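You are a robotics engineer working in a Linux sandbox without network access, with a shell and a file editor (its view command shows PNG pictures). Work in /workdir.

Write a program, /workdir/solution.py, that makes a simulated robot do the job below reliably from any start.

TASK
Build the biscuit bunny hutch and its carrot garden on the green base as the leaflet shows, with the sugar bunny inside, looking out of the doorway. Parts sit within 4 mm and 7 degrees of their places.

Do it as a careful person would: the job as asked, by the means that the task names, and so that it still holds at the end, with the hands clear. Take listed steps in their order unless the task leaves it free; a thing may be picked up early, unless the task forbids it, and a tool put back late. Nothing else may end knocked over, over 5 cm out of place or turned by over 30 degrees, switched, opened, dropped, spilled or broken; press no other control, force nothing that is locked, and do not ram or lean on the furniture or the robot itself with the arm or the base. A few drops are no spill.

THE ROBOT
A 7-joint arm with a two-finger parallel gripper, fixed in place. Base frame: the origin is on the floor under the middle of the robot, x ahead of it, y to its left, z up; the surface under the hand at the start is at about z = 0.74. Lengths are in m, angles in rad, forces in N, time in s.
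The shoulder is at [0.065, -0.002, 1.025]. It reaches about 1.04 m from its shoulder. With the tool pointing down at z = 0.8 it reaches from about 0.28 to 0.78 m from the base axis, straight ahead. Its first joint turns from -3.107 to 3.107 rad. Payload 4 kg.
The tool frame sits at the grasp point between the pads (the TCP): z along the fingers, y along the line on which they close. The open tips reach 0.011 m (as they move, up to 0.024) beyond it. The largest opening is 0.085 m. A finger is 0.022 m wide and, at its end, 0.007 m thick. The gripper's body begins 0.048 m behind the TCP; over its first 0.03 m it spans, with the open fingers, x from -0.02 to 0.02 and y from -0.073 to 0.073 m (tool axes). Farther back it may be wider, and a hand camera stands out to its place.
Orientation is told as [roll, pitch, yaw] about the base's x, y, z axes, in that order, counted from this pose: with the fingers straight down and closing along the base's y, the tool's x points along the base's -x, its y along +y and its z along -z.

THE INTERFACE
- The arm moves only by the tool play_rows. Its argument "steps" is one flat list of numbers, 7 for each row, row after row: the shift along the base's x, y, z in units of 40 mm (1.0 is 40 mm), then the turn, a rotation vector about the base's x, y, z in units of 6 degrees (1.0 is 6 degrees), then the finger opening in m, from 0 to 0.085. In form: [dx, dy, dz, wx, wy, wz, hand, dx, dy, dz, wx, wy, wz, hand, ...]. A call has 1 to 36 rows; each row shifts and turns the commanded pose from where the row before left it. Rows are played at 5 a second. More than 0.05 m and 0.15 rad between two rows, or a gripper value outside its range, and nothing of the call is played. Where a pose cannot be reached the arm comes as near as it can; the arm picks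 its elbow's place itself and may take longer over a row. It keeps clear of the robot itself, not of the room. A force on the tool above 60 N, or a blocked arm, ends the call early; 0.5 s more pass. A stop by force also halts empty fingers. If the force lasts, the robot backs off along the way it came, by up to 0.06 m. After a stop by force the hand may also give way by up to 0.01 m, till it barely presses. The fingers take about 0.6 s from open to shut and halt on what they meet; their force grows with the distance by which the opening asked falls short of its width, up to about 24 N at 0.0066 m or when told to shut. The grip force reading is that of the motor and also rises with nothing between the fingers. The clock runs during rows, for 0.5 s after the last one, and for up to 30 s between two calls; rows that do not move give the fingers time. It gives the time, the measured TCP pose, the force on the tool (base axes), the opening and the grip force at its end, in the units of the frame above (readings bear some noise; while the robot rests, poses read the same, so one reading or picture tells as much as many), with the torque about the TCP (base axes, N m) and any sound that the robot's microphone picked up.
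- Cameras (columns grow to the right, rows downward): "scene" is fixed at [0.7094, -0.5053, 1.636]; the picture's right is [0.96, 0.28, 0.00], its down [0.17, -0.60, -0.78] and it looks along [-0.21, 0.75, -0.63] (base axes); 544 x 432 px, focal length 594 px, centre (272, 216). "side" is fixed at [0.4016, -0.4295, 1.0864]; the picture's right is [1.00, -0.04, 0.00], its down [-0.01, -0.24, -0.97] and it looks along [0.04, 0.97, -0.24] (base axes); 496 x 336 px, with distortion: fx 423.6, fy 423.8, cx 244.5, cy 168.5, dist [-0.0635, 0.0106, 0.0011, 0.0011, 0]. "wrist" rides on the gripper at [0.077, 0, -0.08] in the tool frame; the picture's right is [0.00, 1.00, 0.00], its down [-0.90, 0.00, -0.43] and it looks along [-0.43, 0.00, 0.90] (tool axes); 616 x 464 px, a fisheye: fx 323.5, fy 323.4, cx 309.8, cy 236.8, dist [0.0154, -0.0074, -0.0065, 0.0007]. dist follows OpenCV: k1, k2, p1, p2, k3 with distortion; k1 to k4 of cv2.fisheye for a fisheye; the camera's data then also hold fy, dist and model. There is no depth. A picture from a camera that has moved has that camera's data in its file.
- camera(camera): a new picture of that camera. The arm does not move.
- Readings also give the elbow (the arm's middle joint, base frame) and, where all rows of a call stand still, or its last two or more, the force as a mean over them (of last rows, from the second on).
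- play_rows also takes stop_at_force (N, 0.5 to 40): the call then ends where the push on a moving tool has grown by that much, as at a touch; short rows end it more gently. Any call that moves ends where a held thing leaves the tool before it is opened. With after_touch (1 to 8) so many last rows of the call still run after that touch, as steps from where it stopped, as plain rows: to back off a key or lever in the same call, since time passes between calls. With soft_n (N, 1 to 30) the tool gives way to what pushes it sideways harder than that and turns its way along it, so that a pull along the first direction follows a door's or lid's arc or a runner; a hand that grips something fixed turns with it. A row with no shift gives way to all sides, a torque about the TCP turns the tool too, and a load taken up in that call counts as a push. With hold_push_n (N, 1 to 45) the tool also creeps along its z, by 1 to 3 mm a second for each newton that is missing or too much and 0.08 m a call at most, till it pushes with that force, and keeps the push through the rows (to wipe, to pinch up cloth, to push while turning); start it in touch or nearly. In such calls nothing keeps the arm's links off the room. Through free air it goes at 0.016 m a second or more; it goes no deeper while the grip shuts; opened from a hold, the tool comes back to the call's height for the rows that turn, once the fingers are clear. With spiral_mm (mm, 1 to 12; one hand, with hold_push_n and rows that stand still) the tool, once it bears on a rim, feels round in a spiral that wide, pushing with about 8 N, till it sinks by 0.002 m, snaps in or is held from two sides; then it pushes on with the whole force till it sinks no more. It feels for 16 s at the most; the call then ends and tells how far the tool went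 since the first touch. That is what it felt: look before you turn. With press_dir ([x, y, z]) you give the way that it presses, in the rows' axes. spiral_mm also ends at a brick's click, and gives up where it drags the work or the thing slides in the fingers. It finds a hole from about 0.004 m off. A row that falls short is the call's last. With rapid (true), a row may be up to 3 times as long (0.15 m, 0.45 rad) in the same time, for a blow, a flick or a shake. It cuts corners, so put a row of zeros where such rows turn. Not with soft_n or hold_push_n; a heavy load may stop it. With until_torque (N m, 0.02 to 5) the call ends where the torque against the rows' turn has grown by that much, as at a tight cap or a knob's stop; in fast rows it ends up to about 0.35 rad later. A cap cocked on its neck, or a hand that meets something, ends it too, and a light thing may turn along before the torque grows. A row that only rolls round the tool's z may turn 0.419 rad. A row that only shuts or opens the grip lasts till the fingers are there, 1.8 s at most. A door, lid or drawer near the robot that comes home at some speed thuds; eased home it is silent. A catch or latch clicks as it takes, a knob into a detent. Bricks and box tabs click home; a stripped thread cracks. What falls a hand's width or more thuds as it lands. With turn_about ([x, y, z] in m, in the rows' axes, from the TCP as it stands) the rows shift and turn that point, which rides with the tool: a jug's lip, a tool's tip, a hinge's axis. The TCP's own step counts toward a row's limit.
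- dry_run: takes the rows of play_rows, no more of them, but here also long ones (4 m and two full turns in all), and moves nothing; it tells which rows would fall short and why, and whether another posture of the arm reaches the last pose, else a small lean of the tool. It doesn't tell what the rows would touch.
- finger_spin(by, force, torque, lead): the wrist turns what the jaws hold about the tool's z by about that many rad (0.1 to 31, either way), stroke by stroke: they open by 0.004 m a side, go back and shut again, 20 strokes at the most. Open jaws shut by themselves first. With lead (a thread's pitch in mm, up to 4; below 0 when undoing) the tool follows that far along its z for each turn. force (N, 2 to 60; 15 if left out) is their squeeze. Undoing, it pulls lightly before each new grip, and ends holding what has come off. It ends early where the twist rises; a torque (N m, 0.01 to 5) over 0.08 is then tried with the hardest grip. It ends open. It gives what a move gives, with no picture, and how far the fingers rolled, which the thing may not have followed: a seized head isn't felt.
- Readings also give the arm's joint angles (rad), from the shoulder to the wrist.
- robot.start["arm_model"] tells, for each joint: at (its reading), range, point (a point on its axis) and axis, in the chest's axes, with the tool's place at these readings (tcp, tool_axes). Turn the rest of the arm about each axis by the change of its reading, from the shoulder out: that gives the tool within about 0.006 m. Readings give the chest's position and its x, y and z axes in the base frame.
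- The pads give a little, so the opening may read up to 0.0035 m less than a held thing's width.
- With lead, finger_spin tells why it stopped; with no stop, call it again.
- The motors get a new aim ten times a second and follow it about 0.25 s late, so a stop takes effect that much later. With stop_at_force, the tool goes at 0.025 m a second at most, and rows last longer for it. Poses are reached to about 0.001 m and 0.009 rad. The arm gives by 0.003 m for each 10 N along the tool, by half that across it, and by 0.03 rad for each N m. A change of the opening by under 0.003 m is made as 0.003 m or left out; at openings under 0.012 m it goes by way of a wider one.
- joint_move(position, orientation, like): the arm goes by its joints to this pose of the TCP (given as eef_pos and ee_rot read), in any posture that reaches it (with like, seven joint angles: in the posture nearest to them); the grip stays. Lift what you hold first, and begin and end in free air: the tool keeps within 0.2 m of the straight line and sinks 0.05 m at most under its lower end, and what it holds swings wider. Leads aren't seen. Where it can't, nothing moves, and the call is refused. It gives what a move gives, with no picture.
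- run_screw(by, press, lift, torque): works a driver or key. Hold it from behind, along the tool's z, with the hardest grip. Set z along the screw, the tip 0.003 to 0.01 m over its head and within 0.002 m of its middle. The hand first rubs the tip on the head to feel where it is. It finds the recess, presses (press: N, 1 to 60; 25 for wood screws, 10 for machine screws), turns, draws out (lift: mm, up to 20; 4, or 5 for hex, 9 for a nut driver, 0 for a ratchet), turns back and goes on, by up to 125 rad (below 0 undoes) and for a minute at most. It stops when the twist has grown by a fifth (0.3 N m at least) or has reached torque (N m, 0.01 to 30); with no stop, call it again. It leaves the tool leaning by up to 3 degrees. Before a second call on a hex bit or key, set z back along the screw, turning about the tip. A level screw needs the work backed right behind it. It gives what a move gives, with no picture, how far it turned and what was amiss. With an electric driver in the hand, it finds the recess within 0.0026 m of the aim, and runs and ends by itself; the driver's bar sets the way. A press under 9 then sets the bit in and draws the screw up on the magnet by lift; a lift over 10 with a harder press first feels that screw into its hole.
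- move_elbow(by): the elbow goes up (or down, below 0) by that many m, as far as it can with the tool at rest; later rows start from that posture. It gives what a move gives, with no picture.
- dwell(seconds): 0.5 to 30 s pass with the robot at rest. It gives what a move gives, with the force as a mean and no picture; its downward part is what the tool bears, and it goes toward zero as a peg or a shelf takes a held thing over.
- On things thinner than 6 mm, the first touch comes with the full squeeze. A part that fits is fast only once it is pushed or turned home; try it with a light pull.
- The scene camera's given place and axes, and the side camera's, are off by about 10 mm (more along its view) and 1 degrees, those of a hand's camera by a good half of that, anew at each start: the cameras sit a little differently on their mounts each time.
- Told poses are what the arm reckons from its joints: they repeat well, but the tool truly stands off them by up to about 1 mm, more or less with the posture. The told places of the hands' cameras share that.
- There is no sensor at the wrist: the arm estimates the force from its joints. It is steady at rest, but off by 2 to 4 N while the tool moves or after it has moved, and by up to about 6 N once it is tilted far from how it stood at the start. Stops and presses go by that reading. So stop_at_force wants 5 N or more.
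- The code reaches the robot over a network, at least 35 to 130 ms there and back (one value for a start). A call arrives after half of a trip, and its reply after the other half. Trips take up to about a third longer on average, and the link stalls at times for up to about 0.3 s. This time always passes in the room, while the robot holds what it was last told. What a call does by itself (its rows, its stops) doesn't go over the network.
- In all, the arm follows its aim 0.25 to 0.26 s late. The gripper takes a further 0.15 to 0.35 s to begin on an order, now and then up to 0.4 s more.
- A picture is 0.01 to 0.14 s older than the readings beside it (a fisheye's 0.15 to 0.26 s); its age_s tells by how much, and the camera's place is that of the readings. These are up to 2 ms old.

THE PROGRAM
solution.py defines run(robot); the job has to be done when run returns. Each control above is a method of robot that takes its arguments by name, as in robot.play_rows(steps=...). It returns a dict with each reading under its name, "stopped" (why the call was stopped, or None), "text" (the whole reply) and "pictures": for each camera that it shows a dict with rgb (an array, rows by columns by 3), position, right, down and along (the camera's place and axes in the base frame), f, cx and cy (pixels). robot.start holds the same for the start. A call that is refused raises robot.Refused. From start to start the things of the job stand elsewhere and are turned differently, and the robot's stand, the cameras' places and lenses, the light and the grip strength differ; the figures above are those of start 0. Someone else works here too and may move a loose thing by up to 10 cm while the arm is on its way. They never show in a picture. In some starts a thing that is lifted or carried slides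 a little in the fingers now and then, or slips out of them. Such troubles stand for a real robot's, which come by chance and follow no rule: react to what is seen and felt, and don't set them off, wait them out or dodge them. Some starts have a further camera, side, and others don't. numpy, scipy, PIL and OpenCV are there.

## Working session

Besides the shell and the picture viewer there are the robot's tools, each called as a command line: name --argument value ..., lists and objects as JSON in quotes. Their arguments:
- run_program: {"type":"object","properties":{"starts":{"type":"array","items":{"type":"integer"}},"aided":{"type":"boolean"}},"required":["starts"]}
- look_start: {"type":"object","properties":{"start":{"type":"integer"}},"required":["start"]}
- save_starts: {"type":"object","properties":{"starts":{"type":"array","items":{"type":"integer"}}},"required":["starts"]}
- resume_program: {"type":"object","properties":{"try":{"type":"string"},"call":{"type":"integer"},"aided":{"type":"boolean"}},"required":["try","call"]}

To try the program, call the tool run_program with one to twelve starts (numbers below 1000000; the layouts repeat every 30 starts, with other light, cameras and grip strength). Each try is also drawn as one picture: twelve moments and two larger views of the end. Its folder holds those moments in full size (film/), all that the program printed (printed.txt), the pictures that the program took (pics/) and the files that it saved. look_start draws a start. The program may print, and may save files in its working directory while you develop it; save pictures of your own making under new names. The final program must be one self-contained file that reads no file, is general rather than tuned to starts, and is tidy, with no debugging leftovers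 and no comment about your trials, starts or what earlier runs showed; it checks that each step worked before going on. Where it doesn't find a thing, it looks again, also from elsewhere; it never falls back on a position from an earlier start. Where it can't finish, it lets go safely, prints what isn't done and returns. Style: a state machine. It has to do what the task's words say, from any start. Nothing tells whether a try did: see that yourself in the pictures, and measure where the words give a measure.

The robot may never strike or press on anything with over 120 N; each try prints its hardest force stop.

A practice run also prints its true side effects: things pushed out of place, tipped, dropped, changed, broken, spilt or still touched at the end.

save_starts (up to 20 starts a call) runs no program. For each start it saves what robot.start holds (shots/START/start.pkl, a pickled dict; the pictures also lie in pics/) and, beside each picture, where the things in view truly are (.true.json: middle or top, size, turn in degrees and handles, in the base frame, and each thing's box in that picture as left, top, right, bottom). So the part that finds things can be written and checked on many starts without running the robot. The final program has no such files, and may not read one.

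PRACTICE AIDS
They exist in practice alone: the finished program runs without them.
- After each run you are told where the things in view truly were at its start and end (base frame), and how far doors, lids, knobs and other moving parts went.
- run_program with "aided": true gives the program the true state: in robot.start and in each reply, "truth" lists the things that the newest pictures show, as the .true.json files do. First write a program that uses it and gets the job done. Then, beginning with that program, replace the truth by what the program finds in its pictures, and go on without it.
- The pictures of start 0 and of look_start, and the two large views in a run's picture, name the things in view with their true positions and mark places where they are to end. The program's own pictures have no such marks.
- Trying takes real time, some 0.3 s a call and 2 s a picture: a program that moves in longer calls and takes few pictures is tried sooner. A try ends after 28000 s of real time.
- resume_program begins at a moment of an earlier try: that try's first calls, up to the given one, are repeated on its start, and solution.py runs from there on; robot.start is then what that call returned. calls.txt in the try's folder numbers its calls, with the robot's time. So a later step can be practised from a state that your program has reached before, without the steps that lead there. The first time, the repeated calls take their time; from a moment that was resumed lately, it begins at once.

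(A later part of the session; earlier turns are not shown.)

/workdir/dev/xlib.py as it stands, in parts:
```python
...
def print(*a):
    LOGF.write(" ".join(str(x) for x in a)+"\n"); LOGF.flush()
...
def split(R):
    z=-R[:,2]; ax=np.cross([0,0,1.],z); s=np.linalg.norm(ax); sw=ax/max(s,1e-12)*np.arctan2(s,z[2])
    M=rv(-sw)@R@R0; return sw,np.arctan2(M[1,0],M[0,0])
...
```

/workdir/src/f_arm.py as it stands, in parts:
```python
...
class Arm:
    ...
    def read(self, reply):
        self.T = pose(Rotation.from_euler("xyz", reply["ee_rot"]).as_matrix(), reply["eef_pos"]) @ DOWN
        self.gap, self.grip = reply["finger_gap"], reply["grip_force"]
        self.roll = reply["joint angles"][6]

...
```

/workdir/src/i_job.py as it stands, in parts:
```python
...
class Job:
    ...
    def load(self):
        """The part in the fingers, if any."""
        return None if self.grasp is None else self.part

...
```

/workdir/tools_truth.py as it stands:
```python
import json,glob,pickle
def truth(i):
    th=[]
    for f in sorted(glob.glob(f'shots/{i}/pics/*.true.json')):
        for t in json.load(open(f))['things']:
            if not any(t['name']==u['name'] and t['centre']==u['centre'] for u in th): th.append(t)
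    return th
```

```bash
cd /workdir && cat src/i_job.py dev/wrap.py dev/ed.py dev/show.sh
```

```text
# ---------------------------------------------------------------------------------------------
# The job
# ---------------------------------------------------------------------------------------------

# The points of the table (mm from the base) that a survey looks at, with the camera's bearing, slant and distance
OVERVIEWS = [(40, -60, 0, 25, 330), (-160, -70, 0, 25, 330), (-20, 0, 0, 10, 200), (300, -70, 0, 25, 330),
             (320, -40, -90, 15, 330), (120, -150, -90, 20, 330), (30, 0, -90, 0, 220), (-200, -120, -90, 15, 330),
             (-230, -70, 180, 25, 330), (0, 0, 180, 35, 220), (0, -100, 180, 25, 330), (270, -70, 180, 25, 330)]
WALL_RACK_SPOT = (-0.235, -0.03, 0.04)
IN_HAND = (2, 0.4, 3, 0.5, 5, 0.5) * MM_DEG
IN_PLACE = (2, 2, 1.5, 5, 5, 4) * MM_DEG
TOUCH = 7
PATIENCE = 9


class Job:
    """The state machine. Each state is a method that does its work and returns the next state."""

    def __init__(self, robot):
        self.robot, self.arm = robot, Arm(robot)
        self.scene = self.white = self.mount = None
        self.part = self.place = self.stance = self.grasp = None
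        self.setbacks = self.misses = 0
        self.reviewed = False

    def run(self):
        state = self.find_base
        while state is not None:
            _state(self, state)  #DEV
            try:
                state = state()
            except (Interrupted, self.robot.Refused) as trouble:
                state = self.setback(trouble, self.recover)

    def setback(self, reason, state):
        """Counts something that went wrong, and passes on to a state while patience lasts."""
        _note("   SETBACK", str(reason)[:120])  #DEV
        self.setbacks += 1
        if self.setbacks <= PATIENCE:
            return state
        return self.give_up if self.setbacks <= PATIENCE + 3 else self.report

    # ---- Moving and looking

    def go(self, goal, opening=None):
        """Goes to a pose by a clear way. The fingers narrow before they set out, and widen once there."""
        arm = self.arm
        if opening is not None and opening < arm.opening:
            arm.set_opening(opening)
        shapes = [(fingers(max(arm.opening, arm.gap)), pose()), (WRIST, pose())]
        if self.grasp is not None:
            shapes.append((self.part.kind.shape, inverse(self.grasp)))
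        way = plan_way(arm.T, arm.roll, goal, shapes, self.scene.obstacles(self.load))
        if way is None:
            raise Interrupted("there is no clear way")
        arm.follow(way)
        if opening is not None and opening > arm.opening:
            arm.set_opening(opening)

    @property
    def load(self):
        """The part in the fingers, if any."""
        return None if self.grasp is None else self.part

    def look(self):
        """A view from where the hand is. It also follows a held part as it slides in the fingers."""
        picture, hand = self.arm.snap()
        view = View(picture, self.white, hand)
        if self.mount is not None:
            view.T = view.told @ self.mount
        if self.load:
            self.follow_slide(view)
            view.hand.append(self.part.thing)
        _seen(self, view)  #DEV
        return view

    def follow_slide(self, view):
        kind, tool = self.part.kind, self.arm.T
        expected = tool @ inverse(self.grasp)
        pads = tool @ shift(z=tip_reach(kind.grip.width) - 5 * MM)
        found = fit(kind.shape, expected, [view], IN_HAND, reaches=(14, 10, 6, 4, 3, 2), pivot=pads)
        before, after = (agreement(kind.shape, T, [view])[0] for T in (expected, found))
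        self.part.T = expected
        _note("   hand %.2f %.2f" % (before, after), _r(offset(pads, found @ inverse(expected) @ pads)))  #DEV
        self.grasp = inverse(self.part.T) @ tool

    def look_from(self, poses):
        """The views from those of the poses that exist."""
        views = []
        for T in poses:
            if T is not None:
                self.go(T, None if self.load else WIDE_OPEN)
                views.append(self.look())
        return views

    def look_closely(self, point, bearings, nearest=0.17):
        """Views of a point, one for each group of bearings that will do."""
        return self.look_from(plan_view(self.scene, point, group, self.arm.roll, nearest) for group in bearings)

    def side_bearings(self, stance):
        across = np.arctan2(*stance.held[1::-1, 1])
        return [(across, across + np.pi)]

    # ---- Finding things

    def find_base(self):
        """Gets a rough place from the fixed camera, or else from above, and makes sure of it from close by."""
        middle = np.array([0.4, 0.1])
        view = View(self.robot.camera(camera="scene")["pictures"]["scene"])
        score, base = spot_base(view, middle, 0.75, 5 * MM)
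        if score < 0.2 or self.setbacks % 2:
            bearing = (0.8, 0.1, 1.4, -0.6)[self.setbacks // 2 % 4]
            high = turn(z=bearing) @ shift(0.42, 0, TABLE + 0.42) @ DOWN
            self.arm.follow([within_reach(T) for T in sweep_to(self.arm.T, high, self.arm.roll)])
            score, base = spot_base(self.look(), middle, 0.75, 5 * MM)
        if score > 0.2:
            self.scene = Scene(base)
            for view in self.look_from(self.overviews(OVERVIEWS[:1])):
                score, base = spot_base(view, base[:3, 3], 0.25, 3 * MM)
                if score > 0.3:
                    self.scene = Scene(base)
                    return self.survey
        return self.setback("the base is not to be seen", self.find_base)

    def overviews(self, spots):
        """Poses that look at spots of the table; each setback shifts them a little, for a fresh look."""
        base, aside = self.scene.base, 0.02 * min(self.setbacks, 1) * ray_toward(2.4 * self.setbacks, np.pi / 2)
        return [plan_overview(self.scene, carry(base, (u * MM, v * MM, 16 * MM)) + aside, heading(base) + bearing * DEG,
                              slant * DEG, distance * MM) for u, v, bearing, slant, distance in spots]

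    def survey(self):
        """Looks over the whole table and finds all that is on it."""
        scene = self.scene
        views = self.look_from(self.overviews(OVERVIEWS))
        views += self.look_closely(carry(scene.base, WALL_RACK_SPOT), [(heading(scene.base) + np.pi / 2,)], 0.26)
        if self.mount is None:
            self.white = np.median([view.white for view in views], 0)
            for view in views:
                view.balance(self.white)
            scene.base, self.mount = calibrate(scene.base, views)
        else:
            scene.find_base_again(views)
        scene.take_stock(views, self.load)
        _stock(self, views)  #DEV
        return self.carry_over if self.load else self.choose

    def choose(self):
        """Picks the next place in the leaflet's order, and the part for it."""
        scene = self.scene
        step = next((step for step in STEPS if not all(map(scene.part_at, step))), None)
        if step is None or (step is ROOF_STEP and not any(map(scene.part_at, step))):
            if not self.reviewed:
                return self.review
            if step is None:
                return self.leave
        parts = [part for part in scene.parts if part.kind is step[0].kind and part.place is None]
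        if not parts:
            return self.setback(f"no {step[0].kind.name} is to be seen", self.survey)
        best, limit = None, np.inf
        for (rank, place), part in itertools.product(enumerate(step), parts):
            bias = rank / 2 - 5 * part.is_askew
            plan = scene.part_at(place) is None and plan_transfer(scene, part, place, limit - bias)
            if plan:
                best, limit = (part, place, plan[1]), plan[0] + bias
        self.part, self.place, self.stance = best or (parts[0], next(p for p in step if not scene.part_at(p)), None)
        return self.locate

    def locate(self):
        """Looks at the part from close by, from all round if it has to be seen in full."""
        part, scene = self.part, self.scene
        if part.kind is BUNNIES or part.is_askew or self.stance is None:
            bearings = [(heading(scene.base) + angle * DEG,) for angle in (90, -30, 210)]
        else:
            bearings = self.side_bearings(self.stance)
        part.views = self.look_closely(part.centre, bearings)
        if not scene.confirm(part):
            return self.setback(f"the {part.kind.name} is not where it was", self.survey)
        return self.approach

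    def approach(self):
        """Brings the fingers over the part and looks at it once more."""
        part, scene = self.part, self.scene
        plan = plan_transfer(scene, part, self.place)
        if plan is None:
            return self.setback(f"the {part.kind.name} cannot be taken", self.survey)
        self.stance = plan[1]
        _plan(plan)  #DEV
        self.go(self.stance.clear, self.stance.opening)
        part.views.append(self.look())
        before = part.T
        if not scene.confirm(part):
            return self.setback(f"the {part.kind.name} has moved", self.survey)
        self.stance = self.stance.corrected(part.T @ inverse(before), self.stance.grasp)
        if self.stance.crowding(self.stance.opening, scene.obstacles(part)) == np.inf:
            return self.setback("the fingers have no room", self.approach)
        return self.pick

    # ---- Handling parts

    def holds(self):
        return self.arm.opening + 0.6 * MM < self.arm.gap < self.part.kind.grip.width + 3 * MM

    def pick(self):
        arm, stance, grip = self.arm, self.stance, self.part.kind.grip
        arm.settle(stance.clear)
        if arm.feel(line(stance.clear, stance.loose, 6 * MM), TOUCH + 1):
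            arm.follow(line(arm.T, stance.clear, 10 * MM))
            return self.setback("the fingers met something", self.locate)
        arm.settle(stance.loose)
        if stance.lean:
            arm.set_opening(grip.width + SLACK)
            arm.settle(stance.held)
        arm.set_opening(grip.width - grip.squeeze)
        _note("   gap %.1f grip %.1f" % (arm.gap / MM, arm.grip))  #DEV
        if not self.holds():
            self.let_go()
            return self.setback("the fingers did not get the part", self.survey)
        self.grasp, self.part.place, self.misses = stance.grasp, None, 0
        self.look()  #DEV
        arm.follow(line(arm.T, stance.lifted(30 * MM), 5 * MM))
        self.look()  #DEV
        return self.carry_over

    def carry_over(self):
        """Takes the part over its place, and sees how the two stand to each other."""
        scene, part, place = self.scene, self.part, self.place
        self.stance = put_stance(scene, part, place, self.grasp)
        if self.stance is None:
            return self.setback("the part cannot be put in as it is held", self.give_up)
        self.go(self.stance.lifted(place.depth + 20 * MM))
        if not self.holds():
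            return self.setback("the part is lost", self.recover)
        before = scene.base
        if not scene.confirm_base([self.look()], part):
            return self.setback("the base has moved", self.survey)
        self.stance = self.stance.corrected(scene.base @ inverse(before), self.grasp)
        return self.put

    def put(self):
        """Lowers the part by feel, and lets go only if it went all the way in."""
        arm, stance, place = self.arm, self.stance, self.place
        aside = shift(*1.2 * MM * min(self.misses, 1) * ray_toward(2.4 * self.misses, np.pi / 2))
        entry = aside @ stance.lifted(place.depth + 4 * MM)
        arm.follow(line(arm.T, entry, 6 * MM))
        arm.settle(entry)
        touched = arm.feel(line(entry, aside @ raised(stance.held, -MM), 3 * MM), TOUCH)
        short = arm.T[2, 3] - stance.held[2, 3]
        _note("   put", touched, _r(np.r_[arm.T[:3, 3] - stance.held[:3, 3], 0, 0, 0])[:3])  #DEV
        if touched and short > max(place.depth / 2, 2.5 * MM):
            self.misses += 1
            arm.follow(line(arm.T, stance.lifted(place.depth + 20 * MM), 6 * MM))
            return self.setback("the part did not go in", self.carry_over)
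        self.look()  #DEV
        self.part.T = raised(stance.T, self.scene.goal(place)[2, 3] - stance.T[2, 3])
        self.part.place, self.reviewed = place, False
        self.let_go()
        return self.check

    def let_go(self):
        """Opens the fingers and draws them back, the way that they would come."""
        arm, stance = self.arm, self.stance
        here = arm.T @ inverse(stance.held)
        self.grasp = None
        if stance.lean:
            arm.set_opening(stance.kind.grip.width + SLACK)
            arm.settle(here @ stance.loose)
        arm.set_opening(stance.opening)
        arm.follow(line(arm.T, within_reach(here @ stance.clear), 8 * MM))

    def check(self):
        """Makes sure that the part stands in its place."""
        part, scene = self.part, self.scene
        part.views = [self.look()]
        if part.kind is BUNNIES:
            part.views += self.look_closely(part.centre, [(heading(scene.base) + np.pi / 2,)])
        elif not self.place.depth:
            part.views += self.look_closely(part.centre, self.side_bearings(self.stance))
        if not scene.confirm(part, IN_PLACE):
            part.place = None
            return self.setback(f"{self.place.name} is not to be seen in its place", self.survey)
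        if not scene.is_in_place(part):
            part.place = None
            return self.setback(f"{self.place.name} is off its place", self.choose)
        return self.choose

    def review(self):
        """Looks all round what has been built, before the roof closes it in and when it is finished."""
        scene = self.scene
        views = self.look_closely(carry(scene.base, (0, 0, 0.05)),
                                  [(heading(scene.base) + angle * DEG,) for angle in (90, 10, 170)], 0.22)
        if not scene.confirm_base(views):
            return self.setback("the base has moved", self.survey)
        self.reviewed = True
        for part in scene.parts:
            if part.place is not None:
                part.views = views
                scene.confirm(part, IN_PLACE)
                scene.is_in_place(part)
        return self.choose

    # ---- Endings

    def recover(self):
        """After a move that ended early: backs off upward, and takes the job up again."""
        arm = self.arm
        if self.load and not self.holds():
            self.scene.parts.remove(self.part)
            self.grasp = None
        if not self.load and arm.gap > arm.opening + 0.6 * MM:
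            arm.set_opening(arm.gap + RELEASE_ROOM)
        arm.feel(line(arm.T, within_reach(raised(arm.T, 0.04)), 5 * MM), 2 * TOUCH)
        if self.mount is None:
            return self.find_base
        return self.carry_over if self.load else self.survey

    def give_up(self):
        return self.leave

    def leave(self):
        """Takes the hand well away from the work."""
        if self.scene is not None:
            self.go(within_reach(shift(*carry(self.scene.base, (0, -0.2, 0.26))) @ turn(z=heading(self.arm.T @ DOWN)) @ DOWN))
        return self.report

    def report(self):
        missing = [place.name for place in PLACES if self.scene is None or self.scene.part_at(place) is None]
        print("Not in place: " + ", ".join(missing) if missing else "The hutch and its garden are built.")


def run(robot):
    Job(robot).run()


import pickle as _pickle, time as _time, traceback as _tb
_run = run
_LOG = open("dev.txt", "w")
_SNAPS = []
_LIMIT = 99
class _Stop(Exception): pass
np.set_printoptions(linewidth=200, precision=1, suppress=True)
def _note(*a):
    _LOG.write(" ".join(str(x) for x in a) + "\n"); _LOG.flush()
def _r(v): return (np.asarray(v) / MM_DEG).round(1) + 0.0
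def _snap(job):
    sc = job.scene
    return dict(call=len(PROXY.calls), state=_state.now, white=job.white, mount=job.mount, tool=job.arm.T, gap=job.arm.gap, grasp=job.grasp,
                base=sc and sc.base, part=sc and job.part in sc.parts and sc.parts.index(job.part), place=job.place and PLACES.index(job.place) if job.place in PLACES else None,
                parts=sc and [(p.kind.name, p.T, PLACES.index(p.place) if p.place in PLACES else None) for p in sc.parts],
                fixtures=sc and [([k.shape for k in FIXTURE_KINDS].index(s), T) for s, T in sc.fixtures])
def _state(job, state):
    _state.now = state.__name__
    if _state.now == "choose" and sum(p.place is not None for p in job.scene.parts) >= _LIMIT: raise _Stop()
    _SNAPS.append(dict(_snap(job), what="state"))
    _note("%s %s [%d] t%.0f cpu%.0f" % (state.__name__, job.part.kind.name if job.part and state.__name__ == "locate" else "", len(PROXY.calls), PROXY.time, _time.process_time()))
def _true(part, T=None):
    T = part.T if T is None else T
    ts = [t for t in PROXY.truth or [] if t["name"] == part.kind.name]
    if not ts: return ""
    c = part.kind.centre(T); t = min(ts, key=lambda t: length(c - t["centre"]))
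    half = 360 if part.kind is BUNNIES else 180
    dy = 0 if part.kind is CARROTS else (heading(T) / DEG - t["yaw"] + half / 2) % half - half / 2
    return "err %s y%.0f t%.0f/%d" % (((c - t["centre"]) / MM).round(0) + 0.0, dy, tilt(T) / DEG, t["tilt"])
def _seen(job, view):
    _SNAPS.append(dict(_snap(job), what="view"))
    if job.load: _note("     held", _true(job.part))
def _plan(plan):
    c, a, b = plan
    _note("   plan %.1f slant %.0f/%.0f lean %.1f/%.1f open %.0f roll %.1f/%.1f" % (c, 180 - tilt(a.held) / DEG, 180 - tilt(b.held) / DEG, a.lean / DEG, b.lean / DEG, a.opening / MM, posture(a.held)[2], posture(b.held)[2]))
def _confirmed(scene, part, T, share, last):
    _note("   fit %s %.2f %.2f" % (part.kind.name[-6:], share, last), _r(offset(part.T, T)), _true(part, T), "face %.1f" % face_evidence(T[None], part.views)[0] if part.kind is BUNNIES else "")
def _stock(job, views):
    sc = job.scene; truth = PROXY.all
    s = "   stock fix %s" % "".join(str(sum(sh is k.shape for sh, _ in sc.fixtures)) for k in FIXTURE_KINDS)
    for k in PART_KINDS:
        ps = [p for p in sc.parts if p.kind is k]; ts = [t for t in truth.get(k.name, [])]
        s += " %s:%s" % (k.name[-4:], ",".join("%.0f" % (min(length(p.centre - t["centre"]) for t in ts) / MM) if ts else "?" for p in ps if p.place is None))
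    _note(s, "door", [round(float(DOORWAY_GABLES.telltale(p.T, views)), 2) for p in sc.parts if p.kind in PANEL_KINDS[:2]])
class _Proxy:
    def __init__(s, robot):
        s.robot, s.start, s.Refused, s.calls = robot, robot.start, robot.Refused, []
        s.truth, s.time, s.all = robot.start.get("truth"), 0, {}
    def __getattr__(s, name):
        def call(**kw):
            try: reply = getattr(s.robot, name)(**kw)
            except s.robot.Refused as e:
                s.calls.append((name, kw, e.args)); _note("REFUSED", name, e); raise
            slim = dict(reply); slim["pictures"] = {c: {k: v for k, v in p.items() if k != "rgb"} for c, p in (reply.get("pictures") or {}).items()}
            s.calls.append((name, kw, slim)); s.time = reply.get("time", s.time)
            if name == "camera" and reply.get("truth"):
                s.truth = reply["truth"]
                for t in s.truth: s.all.setdefault(t["name"], []).append(t); s.all[t["name"]] = s.all[t["name"]][-60:]
            text = reply.get("text", "")
            if name != "dry_run" and reply.get("stopped") and "stop_at_force" not in kw: _note("     STOP", len(s.calls), reply["stopped"][:140])
            elif name != "dry_run" and reply.get("stopped"): _note("     stop", reply["stopped"][:60])
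            for l in text.split("\n"):
                if "sound" in l or "heard" in l: _note("     SOUND", l[:120])
            return reply
        return call
def run(robot):
    global PROXY
    PROXY = _Proxy(robot)
    try: _run(PROXY)
    except _Stop: pass
    except Exception:
        _note(_tb.format_exc()); raise
    finally:
        _pickle.dump(dict(start=robot.start, calls=PROXY.calls, snaps=_SNAPS), open("calls.pkl", "wb"))
import glob
def sub(f,a,b,n=1):
    f=glob.glob('/workdir/src/%s_*.py'%f)[0] if len(f)==1 else f
    s=open(f).read(); assert s.count(a)>=1,(f,a); assert n==0 or s.count(a)==1,('many',f,a); open(f,'w').write(s.replace(a,b))
def between(f,a,b,new):
    f=glob.glob('/workdir/src/%s_*.py'%f)[0] if len(f)==1 else f
    s=open(f).read(); i=s.index(a); j=s.index(b,i+1) if b else len(s); open(f,'w').write(s[:i]+new+s[j:])
#!/bin/sh
# show.sh run pattern before after
sed -e 's/  */ /g' -e 's/ cpu[0-9]*//' -e 's/\[ /[/g' -e 's/\. / /g' -e 's/\.\]/]/g' -e 's/stopped in row//' /workdir/runs/*$1/dev.txt | grep -m${5:-1} -B${3:-12} -A${4:-12} -E "$2" | cut -c1-125 | awk '/^ /{printf "%s |", $0; next}{printf "\n%s:", $0}'; echo
```

```bash
cd /workdir && cat dev/dv.py dev/lay.py dev/t30.py dev/t24.py; ls runs; df -h . | tail -1; python dev/lay.py | head -70
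```

```text
import glob,pickle,sys,time,json
for _f in sorted(glob.glob('/workdir/src/[a-y]_*.py')): exec(compile(open(_f).read(),_f,'exec'))
from PIL import Image,ImageDraw
np.set_printoptions(linewidth=200,precision=2,suppress=True)
def loadlog(run,tags=None):
    L=pickle.load(open(f'/workdir/runs/{run}/log.pkl','rb'))
    w=np.median([View(l['pic']).white for l in L[:13] if l['cam']=='wrist'],0)
    V=[]
    for l in L:
        v=View(l['pic'],w,[(fingers(l['gap']),pose(l['R'],l['p']))]) if l['cam']=='wrist' else View(l['pic']); v.tool=pose(l['R'],l['p']) if l['cam']=='wrist' else None; v.tag=l['tag']; v.truth=l['truth']; v.rgb=l['pic']['rgb']; V.append(v)
    return V
def tpose(t,z=None):
    return shift(t['centre'][0],t['centre'][1],t['foot_top_z'][0] if z is None else z)@turn(z=t['yaw']*DEG)
def draw(view,items,others=(),sc=4,pad=14,size=None,gain=1.0,meas=True,full=False):
    O=[Outline(s,T,view,others) for s,T in items]
    allp=np.vstack([view.project(carry(T,s.corners)) for s,T in items])
    lo=np.maximum(allp.min(0)-pad,0).astype(int); hi=np.minimum(allp.max(0)+pad,view.size).astype(int)
    if full or (hi<=lo+4).any(): lo=np.array([0,0]);hi=view.size
    if size: sc=size/max(hi-lo)
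    im=Image.fromarray(np.clip(view.image*210*gain,0,255).astype(np.uint8)).crop((*lo,*hi)).resize(tuple(((hi-lo)*sc).astype(int)),Image.BICUBIC); d=ImageDraw.Draw(im)
    for o in O:
        if not len(o.span): continue
        uv=(view.project(o.points)-lo+0.5)*sc; m,s=o.measure(2)
        for (x,y),mm,ss in zip(uv,m,s):
            d.rectangle([x-.8,y-.8,x+.8,y+.8],fill=(0,255,255) if (ss>0.3 and abs(mm)<1.3) or not meas else (0,0,255))
    return im
def tile(ims,f,cols=3):
    w=max(i.size[0] for i in ims);h=max(i.size[1] for i in ims);W=Image.new('RGB',(w*cols,h*((len(ims)+cols-1)//cols)))
    for j,im in enumerate(ims): W.paste(im,((j%cols)*w,(j//cols)*h))
    W.save('/workdir/view/'+f)
def calibrated(run,n=13):
    V=loadlog(run); t=[t for t in V[0].truth if t['name']=='garden base'][0]; T,M=calibrate(tpose(t),V[:n])
    for v in V[n:]:
        if v.tool is not None: v.T=v.told@M
    return V,T,M
def rect(view,T,xr,yr,res=0.12,grid=10,y=0,gain=1.0,plane='xz'):
    xs=np.arange(xr[0],xr[1],res); ys=np.arange(yr[1],yr[0],-res); X,Y=np.meshgrid(xs,ys)
    P=np.stack([X,0*X+y,Y] if plane=='xz' else [X,Y,0*X+y],-1)*MM; uv=view.project(carry(T,P)).astype(np.float32)
    im=cv2.remap(view.rgb,uv[...,0],uv[...,1],cv2.INTER_CUBIC); im=Image.fromarray(np.clip(im*1.5*gain,0,255).astype(np.uint8)); d=ImageDraw.Draw(im)
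    for x in np.arange(np.ceil(xr[0]/grid),xr[1]/grid)*grid:
        d.text(((x-xr[0])/res-6,0),'%d'%x,fill=(255,255,0))
        for y in np.arange(np.ceil(yr[0]/grid),yr[1]/grid)*grid:
            a,b=(x-xr[0])/res,(yr[1]-y)/res; d.line([a-2,b,a+2,b],fill=(0,255,255)); d.line([a,b-2,a,b+2],fill=(0,255,255))
    for y in np.arange(np.ceil(yr[0]/grid),yr[1]/grid)*grid: d.text((0,(yr[1]-y)/res-5),'%d'%y,fill=(255,255,0))
    return im
def tf(V,name):
    out=[]
    for v in V:
        for t in (v.truth or []):
            if t['name']==name and not any(t['centre']==u['centre'] for u in out): out.append(t)
    return out
SC=np.array([MM,MM,MM,DEG,DEG,DEG])
def rundir(run):
    return run if run.startswith('/') else sorted(glob.glob(f'/workdir/runs/*{run}'))[-1]
def tool_of(r): return pose(Rotation.from_euler("xyz", r["ee_rot"]).as_matrix(), r["eef_pos"]) @ DOWN
def loadcalls(run):
    d=rundir(run); L=pickle.load(open(d+'/calls.pkl','rb')); out=[]; last=L['start']; n=0
    for name,kw,r in L['calls']:
        if not isinstance(r,dict): continue
        if 'eef_pos' in r: last=r
        if name=='camera':
            for c,p in r['pictures'].items(): out.append((c,p,tool_of(last),last['finger_gap'],r.get('truth')))
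    files={c:sorted(glob.glob(d+f'/pics/*_{c}.png'),key=lambda f:int(f.split('/')[-1].split('_')[0]))[1:] for c in ('wrist','scene','side')}
    res=[]
    for c,p,tool,gap,truth in out:
        f=files[c].pop(0); res.append(dict(cam=c,pic=p,file=f,tool=tool,gap=gap,truth=truth,n=int(f.split('/')[-1].split('_')[0])))
    return L,res
def mkview(l,white=None):
    p=dict(l['pic']); p['rgb']=np.array(Image.open(l['file']).convert('RGB'))
    v=View(p,white,[(fingers(l['gap']),l['tool'])]) if l['cam']=='wrist' else View(p)
    v.tool=l['tool'] if l['cam']=='wrist' else None; v.gap=l['gap']
    v.truth=l['truth']; v.rgb=p['rgb']; v.n=l['n']; return v
def survey(run,n=12):
    L,P=loadcalls(run); P=[p for p in P if p['cam']=='wrist'][:n]
    w=np.median([mkview(p).white for p in P],0); V=[mkview(p,w) for p in P]
    truth=L['start']['truth']; t=[t for t in truth if t['name']=='garden base'][0]
    B,M=calibrate(tpose(t),V); return V,B,M,truth
SHAPES={'garden base':BASE,'window gable':WINDOW_GABLE,'doorway gable':DOORWAY_GABLE,'biscuit wall':WALL,'sugar fence':FENCE,'marzipan carrot':CARROT,'biscuit roof':ROOF,'wafer roll':ROLL,'sugar bunny':BUNNY}
def truth_pose(t):
    if t['name']=='wafer roll': return shift(*t['centre'])@turn(z=t['yaw']*DEG)@turn(x=90*DEG)
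    return tpose(t)
def anysurvey(run):
    import os
    if os.path.exists(rundir(run)+'/calls.pkl'): return survey(run)
    V,B,M=calibrated(rundir(run).split('/')[-1]); return V[:13],B,M,V[0].truth
RUNS=['start%d'%i for i in range(100,110)]
OLD=['008_start0','008_start7','008_start9','008_start13','009_start5','009_start14']
KD={k.name:k for k in PART_KINDS}
class Run:
    def __init__(s,run):
        s.dir=rundir(run); s.L,s.P=loadcalls(run); s.snaps=s.L['snaps']
        cams=[i+1 for i,c in enumerate(s.L['calls']) if c[0]=='camera']; s.pic=dict(zip(cams,s.P))
        s.views=[x for x in s.snaps if x['what']=='view']; s.last=s.snaps[-1]
    def view(s,x):
        v=mkview(s.pic[x['call']],s.last['white']); v.T=v.told@s.last['mount']; v.snap=x; return v
    def scene(s,x):
        sc=Scene(x['base']); sc.fixtures=[(FIXTURE_KINDS[i].shape,T) for i,T in x['fixtures']]
        for n,T,pl in x['parts']:
            p=Part(KD[n],T); p.place=None if pl is None else PLACES[pl]; sc.parts.append(p)
        return sc
    def held(s,x): return x['parts'][x['part']] if x['grasp'] is not None else None
def surveys(R):
    out=[];cur=None
    for x in R.snaps:
        if x['what']=='state':
            if cur: out.append((cur,x))
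            cur=[] if x['state']=='survey' else None
        elif cur is not None: cur.append(x)
    return [([R.view(x) for x in xs],after) for xs,after in out]
import sys; sys.path.insert(0,'/workdir')
from tools_truth import truth
import numpy as np
for i in range(30):
    T=truth(i); b=[t for t in T if t['name']=='garden base'][0]; c=np.array(b['centre'][:2]); y=np.radians(b['yaw']); R=np.array([[np.cos(y),np.sin(y)],[-np.sin(y),np.cos(y)]])
    s='%2d b(%.2f,%.2f,%d) '%(i,*c,b['yaw'])
    for n,k in [('window gable','G'),('sugar fence','F'),('biscuit roof','R'),('wafer roll','W'),('sugar bunny','B'),('marzipan carrot','C')]:
        ts=[t for t in T if t['name']==n]
        if k=='F': ts=ts[:1]
        for t in ts:
            u,v=R@(np.array(t['centre'][:2])-c)*1000
            s+='%s(%d,%d%s%s) '%(k,u,v,'' if k=='C' else ',%d'%((t['yaw']-b['yaw']+180)%360-180),' t%d'%t['tilt'] if t['tilt']>2 else '')
    print(s)
exec(open('/workdir/dev/dv.py').read())
sys.path.insert(0,'/workdir'); from tools_truth import truth as TR
KD={k.name:k for k in PART_KINDS}
def truth_scene(i):
    tr=TR(i); B=tpose([t for t in tr if t['name']=='garden base'][0]); sc=Scene(B)
    for t in tr:
        if t['name'] in KD:
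            T=truth_pose(t); k=KD[t['name']]
            if t['tilt']>20:
                T=shift(*t['centre'])@turn(z=(t['yaw'])*DEG)@turn(x=t['tilt']*DEG)@shift(*-k.shape.middle)
            sc.parts.append(Part(k,T))
    g=[p for p in sc.parts if p.kind is WINDOW_GABLES][0].T; f=[p for p in sc.parts if p.kind is FENCES][0].T
    sc.fixtures=[(LEAFLET,B@shift(.01,.09)),(FIXTURE_KINDS[1].shape,g@shift(0,-.075,-.004)),(FIXTURE_KINDS[2].shape,f@shift(0,-.083,-.004)),(FIXTURE_KINDS[3].shape,B@shift(0,-.148,0))]+[(BOTTLE,B@shift(u,v)) for u,v in((.443,.026),(.443,-.093))]
    return sc
if __name__=='__main__':
  for i in map(int,sys.argv[1:]) if sys.argv[1:] else range(30):
    sc=truth_scene(i); s='%2d '%i; t0=time.time()
    for pl in PLACES:
        p=[p for p in sc.parts if p.kind is pl.kind and not p.place][0]; r=plan_transfer(sc,p,pl)
        if r is None: s+='%s:NONE '%pl.kind.name[-4:]
        else:
            _,a,b=r; s+='%s:%.1f'%(pl.kind.name[-4:],a.total+b.total)+''.join('%s%d'%(c,x/DEG+.5) for c,x in(('t',np.pi-tilt(a.held)),('l',a.lean),('L',b.lean)) if x>.5*DEG)+' ' if a.total+b.total>1.6 or a.lean or b.lean else ''
        p.T=sc.goal(pl); p.place=pl
    print(s,'%.0fs'%(time.time()-t0),flush=True)
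exec(open('/workdir/dev/dv.py').read())
import builtins; _note=lambda *a:None; _r=lambda v:v
for run in (sys.argv[1:] or RUNS+OLD):
    V,B,M,truth=anysurvey(run); V=[v for v in V if v.tool is not None]
    t0=time.time(); sc=Scene(B); logs={}; _rec=recognise
    def recognise(vol,k,*a):
        F=_rec(vol,k,*a); logs[k]=recognise.log; return F
    sc.take_stock(V); recognise=_rec
    s=run[-8:]+' '+''.join(str(sum(sh is k.shape for sh,_ in sc.fixtures)) for k in FIXTURE_KINDS)
    for k in PART_KINDS:
        F=[p.T for p in sc.parts if p.kind is k]; ts=[t for t in truth if t['name']==k.name]; q=''; bad=k is BUNNIES
        for t in ts:
            d=[length(k.centre(T)-t['centre']) for T in F]
            if not d or min(d)>.006: q+=' MISS'; bad=True; continue
            T=F[np.argmin(d)]; a=[a for a,P,_ in logs[k] if P is T][0]; q+=' %d:%.0f'%(a*100,min(d)/MM)
        f=[a for a,T,_ in logs[k] if min(length(k.centre(T)-t['centre']) for t in ts)>.025]
        if f: q+=' f%d'%(f[0]*100)
        if bad: s+=' '+k.name[:3]+k.name[-4:]+q
    print(s,'%.0fs'%(time.time()-t0),flush=True)
003_start2
004_start2
005_start2
006_start3
007_start3
008_start0
008_start13
008_start7
008_start9
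009_start14
009_start5
010_start22
010_start5
011_start100
011_start101
011_start102
011_start103
011_start104
011_start105
011_start106
011_start107
011_start108
011_start109
012_start4
013_start10
013_start11
013_start12
013_start13
013_start14
013_start5
014_start12
014_start13
/dev/vda        252G  3.2G   78G   4% /
 0 b(0.47,0.51,-45) G(-224,9,4) F(230,39,0) R(-91,-134,-176) R(-8,-145,2) W(258,-188,-78) B(167,-115,94 t63) C(156,-24) C(313,107) C(68,-130) C(323,-129) 
 1 b(0.40,0.58,-45) G(-268,24,7) F(236,50,-5) R(-107,-192,-82) R(-15,-149,0) W(74,-227,104) B(-248,-188,163) C(237,-206) C(88,-111) C(349,24) C(350,-52) 
 2 b(0.47,0.51,-45) G(-224,24,-8) F(248,53,-3) R(-99,-150,0) R(-14,-149,0) W(243,-197,138) B(108,-197,12) C(115,-109) C(302,-87) C(161,-148) C(324,79 t90) 
 3 b(0.40,0.51,-45) G(-215,-9,-4) F(229,38,0) R(-94,-150,0) R(25,-132,121) W(167,-194,77 t4) B(275,-202,21) C(370,0) C(318,74) C(91,-229) C(151,19) 
 4 b(0.51,0.48,-45) G(-238,12,-9) F(229,40,0) R(-104,-135,-2) R(-19,-138,-2) W(20,-226,-99) B(168,-202,116) C(300,113) C(159,-70) C(33,-154) C(376,45) 
 5 b(0.38,0.52,-45) G(-251,2,-2) F(231,35,5) R(-80,-137,0) R(4,-137,0) W(70,-137,0) B(220,-195,-154) C(350,-129) C(335,65) C(287,169) C(149,-218) 
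 6 b(0.47,0.50,-40) G(-237,57,-12) F(220,26,-5) R(-125,-133,-5) R(-40,-176,-28) W(64,-220,58 t8) B(-232,-177,68) C(173,-211) C(278,-22) C(63,-136) C(299,-108) 
 7 b(0.42,0.49,-46) G(-239,2,-6) F(271,25,0) R(-72,-162,2) R(12,-159,2) W(89,-171,3) B(202,-118,-61 t73) C(374,-39) C(401,-4) C(378,-83) C(208,-67) 
 8 b(0.55,0.23,-90) G(-243,23,4) F(230,39,0) R(-107,-150,28) R(-13,-163,1) W(-231,-182,-87) B(302,153,15) C(69,-157) C(337,-46) C(149,-61) C(225,-190) 
 9 b(0.43,0.55,-45) G(-233,12,-10) F(232,23,-5) R(-115,-135,-9) R(-4,-188,147) W(162,-217,122) B(122,-119,21) C(77,-79 t58) C(246,-210) C(325,-82) C(255,168) 
10 b(0.45,0.46,-48) G(-269,4,16) F(222,43,1) R(-110,-153,3) R(-25,-149,3) W(42,-145,3) B(176,-213,-65) C(109,-144) C(319,-183) C(31,-229) C(165,-170) 
11 b(0.35,0.56,-48) G(-214,-47,-21) F(236,58,3) R(-88,-171,169) R(12,-145,3) W(80,-142,3) B(369,-87,-81) C(188,-167) C(302,-173) C(329,51) C(226,-148) 
12 b(0.45,0.53,-45) G(-219,0,0) F(252,40,0) R(-74,-166,4) R(10,-160,4) W(98,-182,15) B(151,-120,110) C(155,-63) C(310,-171) C(302,114) C(379,-10) 
13 b(0.40,0.51,-45) G(-249,34,3) F(229,38,0) R(-158,-203,98 t4) R(-14,-150,0) W(-118,-114,-57) B(173,-195,-147) C(161,-55) C(331,-142) C(219,-197) C(337,80) 
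14 b(0.43,0.48,-45) G(-237,-12,1) F(207,44,3) R(-113,-172,19) R(-15,-149,0) W(84,-123,178) B(171,-197,-70) C(113,-217) C(250,-209) C(363,15) C(321,40) 
15 b(0.39,0.44,-46) G(-262,32,3) F(239,52,1) R(-102,-146,3) R(-17,-141,3) W(363,-144,104) B(43,-183,-126) C(337,-4) C(166,-183) C(160,-66) C(277,-198) 
16 b(0.54,0.51,-46) G(-286,-22,24) F(219,31,1) R(-106,-146,2) R(-21,-143,2) W(-51,-222,-85) B(112,-222,-132) C(238,-203) C(388,-110) C(283,87) C(331,-3) 
17 b(0.47,0.51,-45) G(-260,24,2) F(232,33,28) R(-43,-212,-90 t8) R(25,-114,80) W(118,-188,84) B(-259,-191,-135) C(29,-213) C(101,-98) C(46,-182) C(272,-207) 
18 b(0.36,0.55,-43) G(-271,-1,21) F(235,36,-2) R(-101,-142,-2) R(-16,-145,-2) W(51,-147,-2) B(281,-193,84) C(320,-14) C(93,-231) C(285,91) C(163,-11) 
19 b(0.36,0.62,-45) G(-234,-50,0) F(230,39,0) R(-98,-141,-1) R(-14,-142,-1) W(105,-94,83) B(72,-137,166) C(354,-31) C(41,-226) C(179,-209) C(255,-202) 
20 b(0.69,0.18,-90) G(-306,-23,33) F(225,46,-5) R(-108,-149,1) R(-23,-147,1) W(47,-181,24) B(48,-105,-122) C(352,-51) C(-26,-230) C(247,-219) C(330,-174) 
21 b(0.44,0.46,-49) G(-238,27,2) F(210,57,4) R(-97,-164,5) R(-13,-155,5) W(-190,-208,-121) B(232,-190,17) C(134,-177) C(327,107) C(270,-182) C(152,-89 t60) 
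22 b(0.43,0.48,-48) G(-217,-4,-17) F(229,27,5) R(-91,-153,3) R(-6,-149,3) W(61,-145,3) B(145,-189,-127) C(347,-87) C(257,205) C(199,-204) C(372,11) 
23 b(0.46,0.52,-46) G(-248,13,-8) F(252,59,-1) R(-127,-183,175) R(-10,-155,-4) W(57,-160,-4) B(115,-193,-64) C(161,-33) C(155,55) C(338,-136) C(288,-138) 
24 b(0.42,0.47,-46) G(-251,24,-8) F(218,42,1) R(-105,-194,80 t8) R(-8,-138,1) W(102,-164,59) B(347,-42,-172) C(251,-200) C(263,184) C(335,-119) C(291,93) 
25 b(0.42,0.49,-43) G(-223,22,-5) F(269,6,-3) R(-103,-152,-5) R(-18,-159,-5) W(72,-185,85) B(103,-126,-175) C(403,-70) C(205,-47) C(289,69) C(155,1) 
26 b(0.48,0.50,-49) G(-240,8,-25) F(215,40,3) R(-238,-223,-81) R(3,-164,96) W(-111,-186,-179) B(364,-7,130) C(348,-132) C(338,-78) C(90,-168) C(172,-184) 
27 b(0.35,0.55,-48) G(-261,-18,3) F(237,62,3) R(-82,-145,3) R(2,-140,3) W(186,-186,-112 t4) B(98,-165,142) C(331,-76) C(281,154) C(309,-172) C(101,-215) 
28 b(0.31,0.59,-43) G(-260,29,7) F(239,0,-5) R(-85,-135,-2) R(0,-138,-2) W(66,-140,-2) B(399,-111,-47) C(114,-121) C(70,-218) C(317,-114) C(374,7) 
29 b(0.39,0.52,-45) G(-214,-13,-39) F(243,36,0) R(-86,-152,0) R(-1,-152,0) W(-186,-220,101) B(228,-208,73) C(63,-90) C(246,108) C(161,-127) C(336,84) 
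```

View /workdir/start0/pics/000_scene.png

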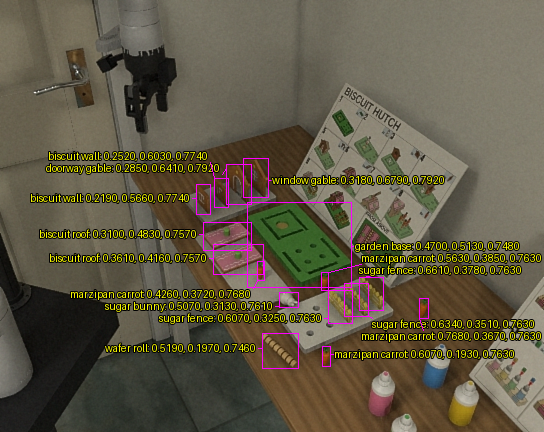

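```bash
cd /workdir && ls runs/013_start14 runs/013_start14/film; cat runs/013_start14/printed.txt | head; for r in 013_start10 013_start12 013_start13; do echo == $r; grep -n -E "SETBACK|STOP|SOUND" runs/$r/dev.txt | cut -c1-150 | head -30; done
```

```text
runs/013_start14:
calls.pkl
calls.txt
dev.txt
film
film.png
pics
printed.txt
solution.py

runs/013_start14/film:
00_0s.png
01_34s.png
02_70s.png
03_106s.png
04_150s.png
05_223s.png
06_276s.png
07_384s.png
08_533s.png
09_697s.png
10_774s.png
11_882s.png
The hutch and its garden are built.
== 013_start10
7:   SETBACK the sugar bunny is not where it was
234:   SETBACK the marzipan carrot is not where it was
274:     STOP 403 stopped in row 6: the held thing left the tool; the commanded pose is now the measured one
275:   SETBACK stopped in row 6: the held thing left the tool; the commanded pose is now the measured one
302:   SETBACK a carrot is not to be seen in its place
310:   SETBACK the marzipan carrot cannot be taken
318:   SETBACK the marzipan carrot cannot be taken
326:   SETBACK the marzipan carrot cannot be taken
334:   SETBACK the marzipan carrot cannot be taken
342:   SETBACK the marzipan carrot cannot be taken
350:   SETBACK the marzipan carrot cannot be taken
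358:   SETBACK the marzipan carrot cannot be taken
366:   SETBACK the marzipan carrot cannot be taken
374:   SETBACK the marzipan carrot cannot be taken
382:   SETBACK the marzipan carrot cannot be taken
390:   SETBACK the marzipan carrot cannot be taken
398:   SETBACK the marzipan carrot cannot be taken
406:   SETBACK the marzipan carrot cannot be taken
414:   SETBACK the marzipan carrot cannot be taken
422:   SETBACK the marzipan carrot cannot be taken
430:   SETBACK the marzipan carrot cannot be taken
438:   SETBACK the marzipan carrot cannot be taken
446:   SETBACK the marzipan carrot cannot be taken
454:   SETBACK the marzipan carrot cannot be taken
462:   SETBACK the marzipan carrot cannot be taken
470:   SETBACK the marzipan carrot cannot be taken
== 013_start12
27:   SETBACK the bunny is off its place
51:   SETBACK the bunny is off its place
341:   SETBACK a carrot is not to be seen in its place
346:   SETBACK no marzipan carrot is to be seen
351:   SETBACK no marzipan carrot is to be seen
356:   SETBACK no marzipan carrot is to be seen
361:   SETBACK no marzipan carrot is to be seen
366:   SETBACK no marzipan carrot is to be seen
371:   SETBACK no marzipan carrot is to be seen
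376:   SETBACK no marzipan carrot is to be seen
381:   SETBACK no marzipan carrot is to be seen
386:   SETBACK no marzipan carrot is to be seen
391:   SETBACK no marzipan carrot is to be seen
396:   SETBACK no marzipan carrot is to be seen
401:   SETBACK no marzipan carrot is to be seen
406:   SETBACK no marzipan carrot is to be seen
411:   SETBACK no marzipan carrot is to be seen
416:   SETBACK no marzipan carrot is to be seen
421:   SETBACK no marzipan carrot is to be seen
426:   SETBACK no marzipan carrot is to be seen
431:   SETBACK no marzipan carrot is to be seen
436:   SETBACK no marzipan carrot is to be seen
441:   SETBACK no marzipan carrot is to be seen
446:   SETBACK no marzipan carrot is to be seen
451:   SETBACK no marzipan carrot is to be seen
== 013_start13
147:     STOP 204 stopped in row 5: the held thing left the tool; the commanded pose is now the measured one
148:   SETBACK stopped in row 5: the held thing left the tool; the commanded pose is now the measured one
176:   SETBACK a roof is off its place
244:   SETBACK the fingers did not get the part
256:   SETBACK the fingers did not get the part
268:   SETBACK the fingers did not get the part
273:   SETBACK no wafer roll is to be seen
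285:   SETBACK the fingers did not get the part
297:   SETBACK the fingers did not get the part
307:   SETBACK the fingers have no room
313:   SETBACK the fingers did not get the part
325:   SETBACK the fingers did not get the part
337:   SETBACK the fingers did not get the part
344:   SETBACK the wafer roll is not where it was
356:   SETBACK the fingers did not get the part
366:   SETBACK the fingers have no room
370:   SETBACK the fingers have no room
376:   SETBACK the fingers did not get the part
388:   SETBACK the fingers did not get the part
400:   SETBACK the fingers did not get the part
410:   SETBACK the fingers have no room
416:   SETBACK the fingers did not get the part
428:   SETBACK the fingers did not get the part
440:   SETBACK the fingers did not get the part
452:   SETBACK the fingers did not get the part
464:   SETBACK the fingers did not get the part
```

```bash
cd /workdir && cat > dev/slip.py <<'E'
exec(open('/workdir/dev/dv.py').read())
for d in sorted(glob.glob('/workdir/runs/%s*'%sys.argv[1])):
    try: L=pickle.load(open(d+'/calls.pkl','rb'))
    except Exception: continue
    C=L['calls']
    for i,(n,kw,r) in enumerate(C):
        if isinstance(r,dict) and r.get('stopped') and 'left the tool' in r['stopped']:
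            sn=[s for s in L['snaps'] if s['call']<=i]; pk=[s for s in sn if s['state']=='carry_over' and s['what']=='state'] ; s=sn[-1]
            held=[x for x in sn if x['grasp'] is not None]; j=len(sn)-1
            while j>0 and sn[j-1]['grasp'] is not None: j-=1
            g=sn[j]; nth=sum(1 for x in sn if x['state']=='pick' and x['what']=='state')
            print(d[-11:],s['parts'][s['part']][0],'pick#',nth,s['state'],'dt %.1f'%(r['time']-[c[2]['time'] for c in C[:g['call']] if isinstance(c[2],dict) and 'time' in c[2]][-1]),'moved',((np.array(r['eef_pos'])-g['tool'][:3,3])*1000).round(),'gap',r['finger_gap'],'ask',kw['steps'][-1], [l for l in r['text'].split('\n') if 'sound' in l or 'heard' in l])
E
python dev/slip.py 01; for k in bunny gable wall roof roll carrot fence; do echo -n "$k: "; cat runs/013_start{5,11,14}/dev.txt | awk -v k=$k '/^locate/{on=($0~k)} on&&/^   hand/{printf "%s/%s ", $2,$3}' | cut -c1-330; echo; done
```

```text
013_start10 marzipan carrot pick# 11 carry_over dt 4.1 moved [ 64. 150.  34.] gap 0.0117 ask 0.011800000000000001 []
013_start13 biscuit roof pick# 6 carry_over dt 3.9 moved [  4.   4. 130.] gap 0.0112 ask 0.011699999999999999 []
bunny: 0.26/0.38 0.24/0.42 0.19/0.36 0.18/0.35 0.34/0.41 0.40/0.43 0.38/0.42 0.40/0.42 0.32/0.35 0.32/0.36 0.33/0.32 0.24/0.30 0.31/0.35 0.27/0.34 0.34/0.39 0.28/0.34 

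gable: 0.28/0.47 0.22/0.36 0.38/0.43 0.36/0.49 0.48/0.47 0.45/0.52 0.40/0.54 0.44/0.54 0.38/0.55 0.53/0.60 0.55/0.57 0.60/0.63 0.54/0.61 0.53/0.59 0.50/0.61 0.59/0.66 0.48/0.51 0.39/0.60 0.46/0.50 0.38/0.64 0.52/0.61 0.45/0.45 0.38/0.38 0.46/0.60 0.52/0.60 0.56/0.63 0.32/0.46 0.44/0.61 

wall: 0.50/0.57 0.39/0.50 0.40/0.41 0.41/0.43 0.29/0.40 0.19/0.22 0.29/0.54 0.21/0.44 0.48/0.49 0.32/0.40 0.44/0.56 0.58/0.60 0.30/0.40 0.18/0.30 0.34/0.49 0.42/0.59 0.53/0.62 0.44/0.57 0.48/0.66 0.38/0.62 0.13/0.33 0.21/0.32 0.46/0.50 0.47/0.53 0.27/0.47 0.44/0.52 

roof: 0.17/0.29 0.24/0.33 0.22/0.34 0.24/0.28 0.21/0.31 0.20/0.31 0.24/0.35 0.15/0.32 0.21/0.31 0.33/0.37 0.22/0.35 0.29/0.37 0.15/0.29 0.17/0.32 0.26/0.39 0.23/0.38 0.17/0.26 0.22/0.28 0.19/0.26 0.14/0.19 0.23/0.31 0.25/0.38 0.20/0.36 0.12/0.29 

roll: 0.23/0.29 0.30/0.33 0.34/0.37 0.32/0.41 0.27/0.33 0.33/0.41 0.14/0.41 0.26/0.47 0.30/0.32 0.30/0.35 0.29/0.40 0.39/0.46 

carrot: 0.25/0.33 0.23/0.40 0.33/0.34 0.24/0.25 0.25/0.42 0.30/0.42 0.31/0.31 0.18/0.21 0.27/0.45 0.29/0.44 0.20/0.34 0.17/0.16 0.58/0.65 0.59/0.68 0.32/0.32 0.14/0.17 0.39/0.45 0.43/0.46 0.29/0.38 0.19/0.29 0.41/0.41 0.45/0.44 0.20/0.28 0.14/0.22 0.42/0.46 0.47/0.49 0.38/0.38 0.18/0.17 0.39/0.43 0.42/0.44 0.22/0.30 0.19/0.21 0.31/0.36 

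fence: 0.32/0.41 0.30/0.52 0.45/0.60 0.43/0.49 0.27/0.45 0.39/0.54 0.47/0.54 0.37/0.39 0.35/0.43 0.20/0.53 0.40/0.57 0.35/0.48 0.37/0.44 0.40/0.57 0.49/0.56 0.37/0.37 0.31/0.49 0.40/0.55 0.37/0.59 0.29/0.40 0.32/0.41 0.39/0.46 0.30/0.57 0.27/0.40 0.24/0.38 0.32/0.46 0.29/0.46 0.34/0.41 0.29/0.37 0.36/0.41 0.20/0.37 0.37/0.44 0.27/0.33 
Traceback (most recent call last):
  File "/workdir/dev/slip.py", line 8, in <module>
    sn=[s for s in L['snaps'] if s['call']<=i]; pk=[s for s in sn if s['state']=='carry_over' and s['what']=='state'] ; s=sn[-1]
                                                                                                                          ~~^^^^
IndexError: list index out of range
```

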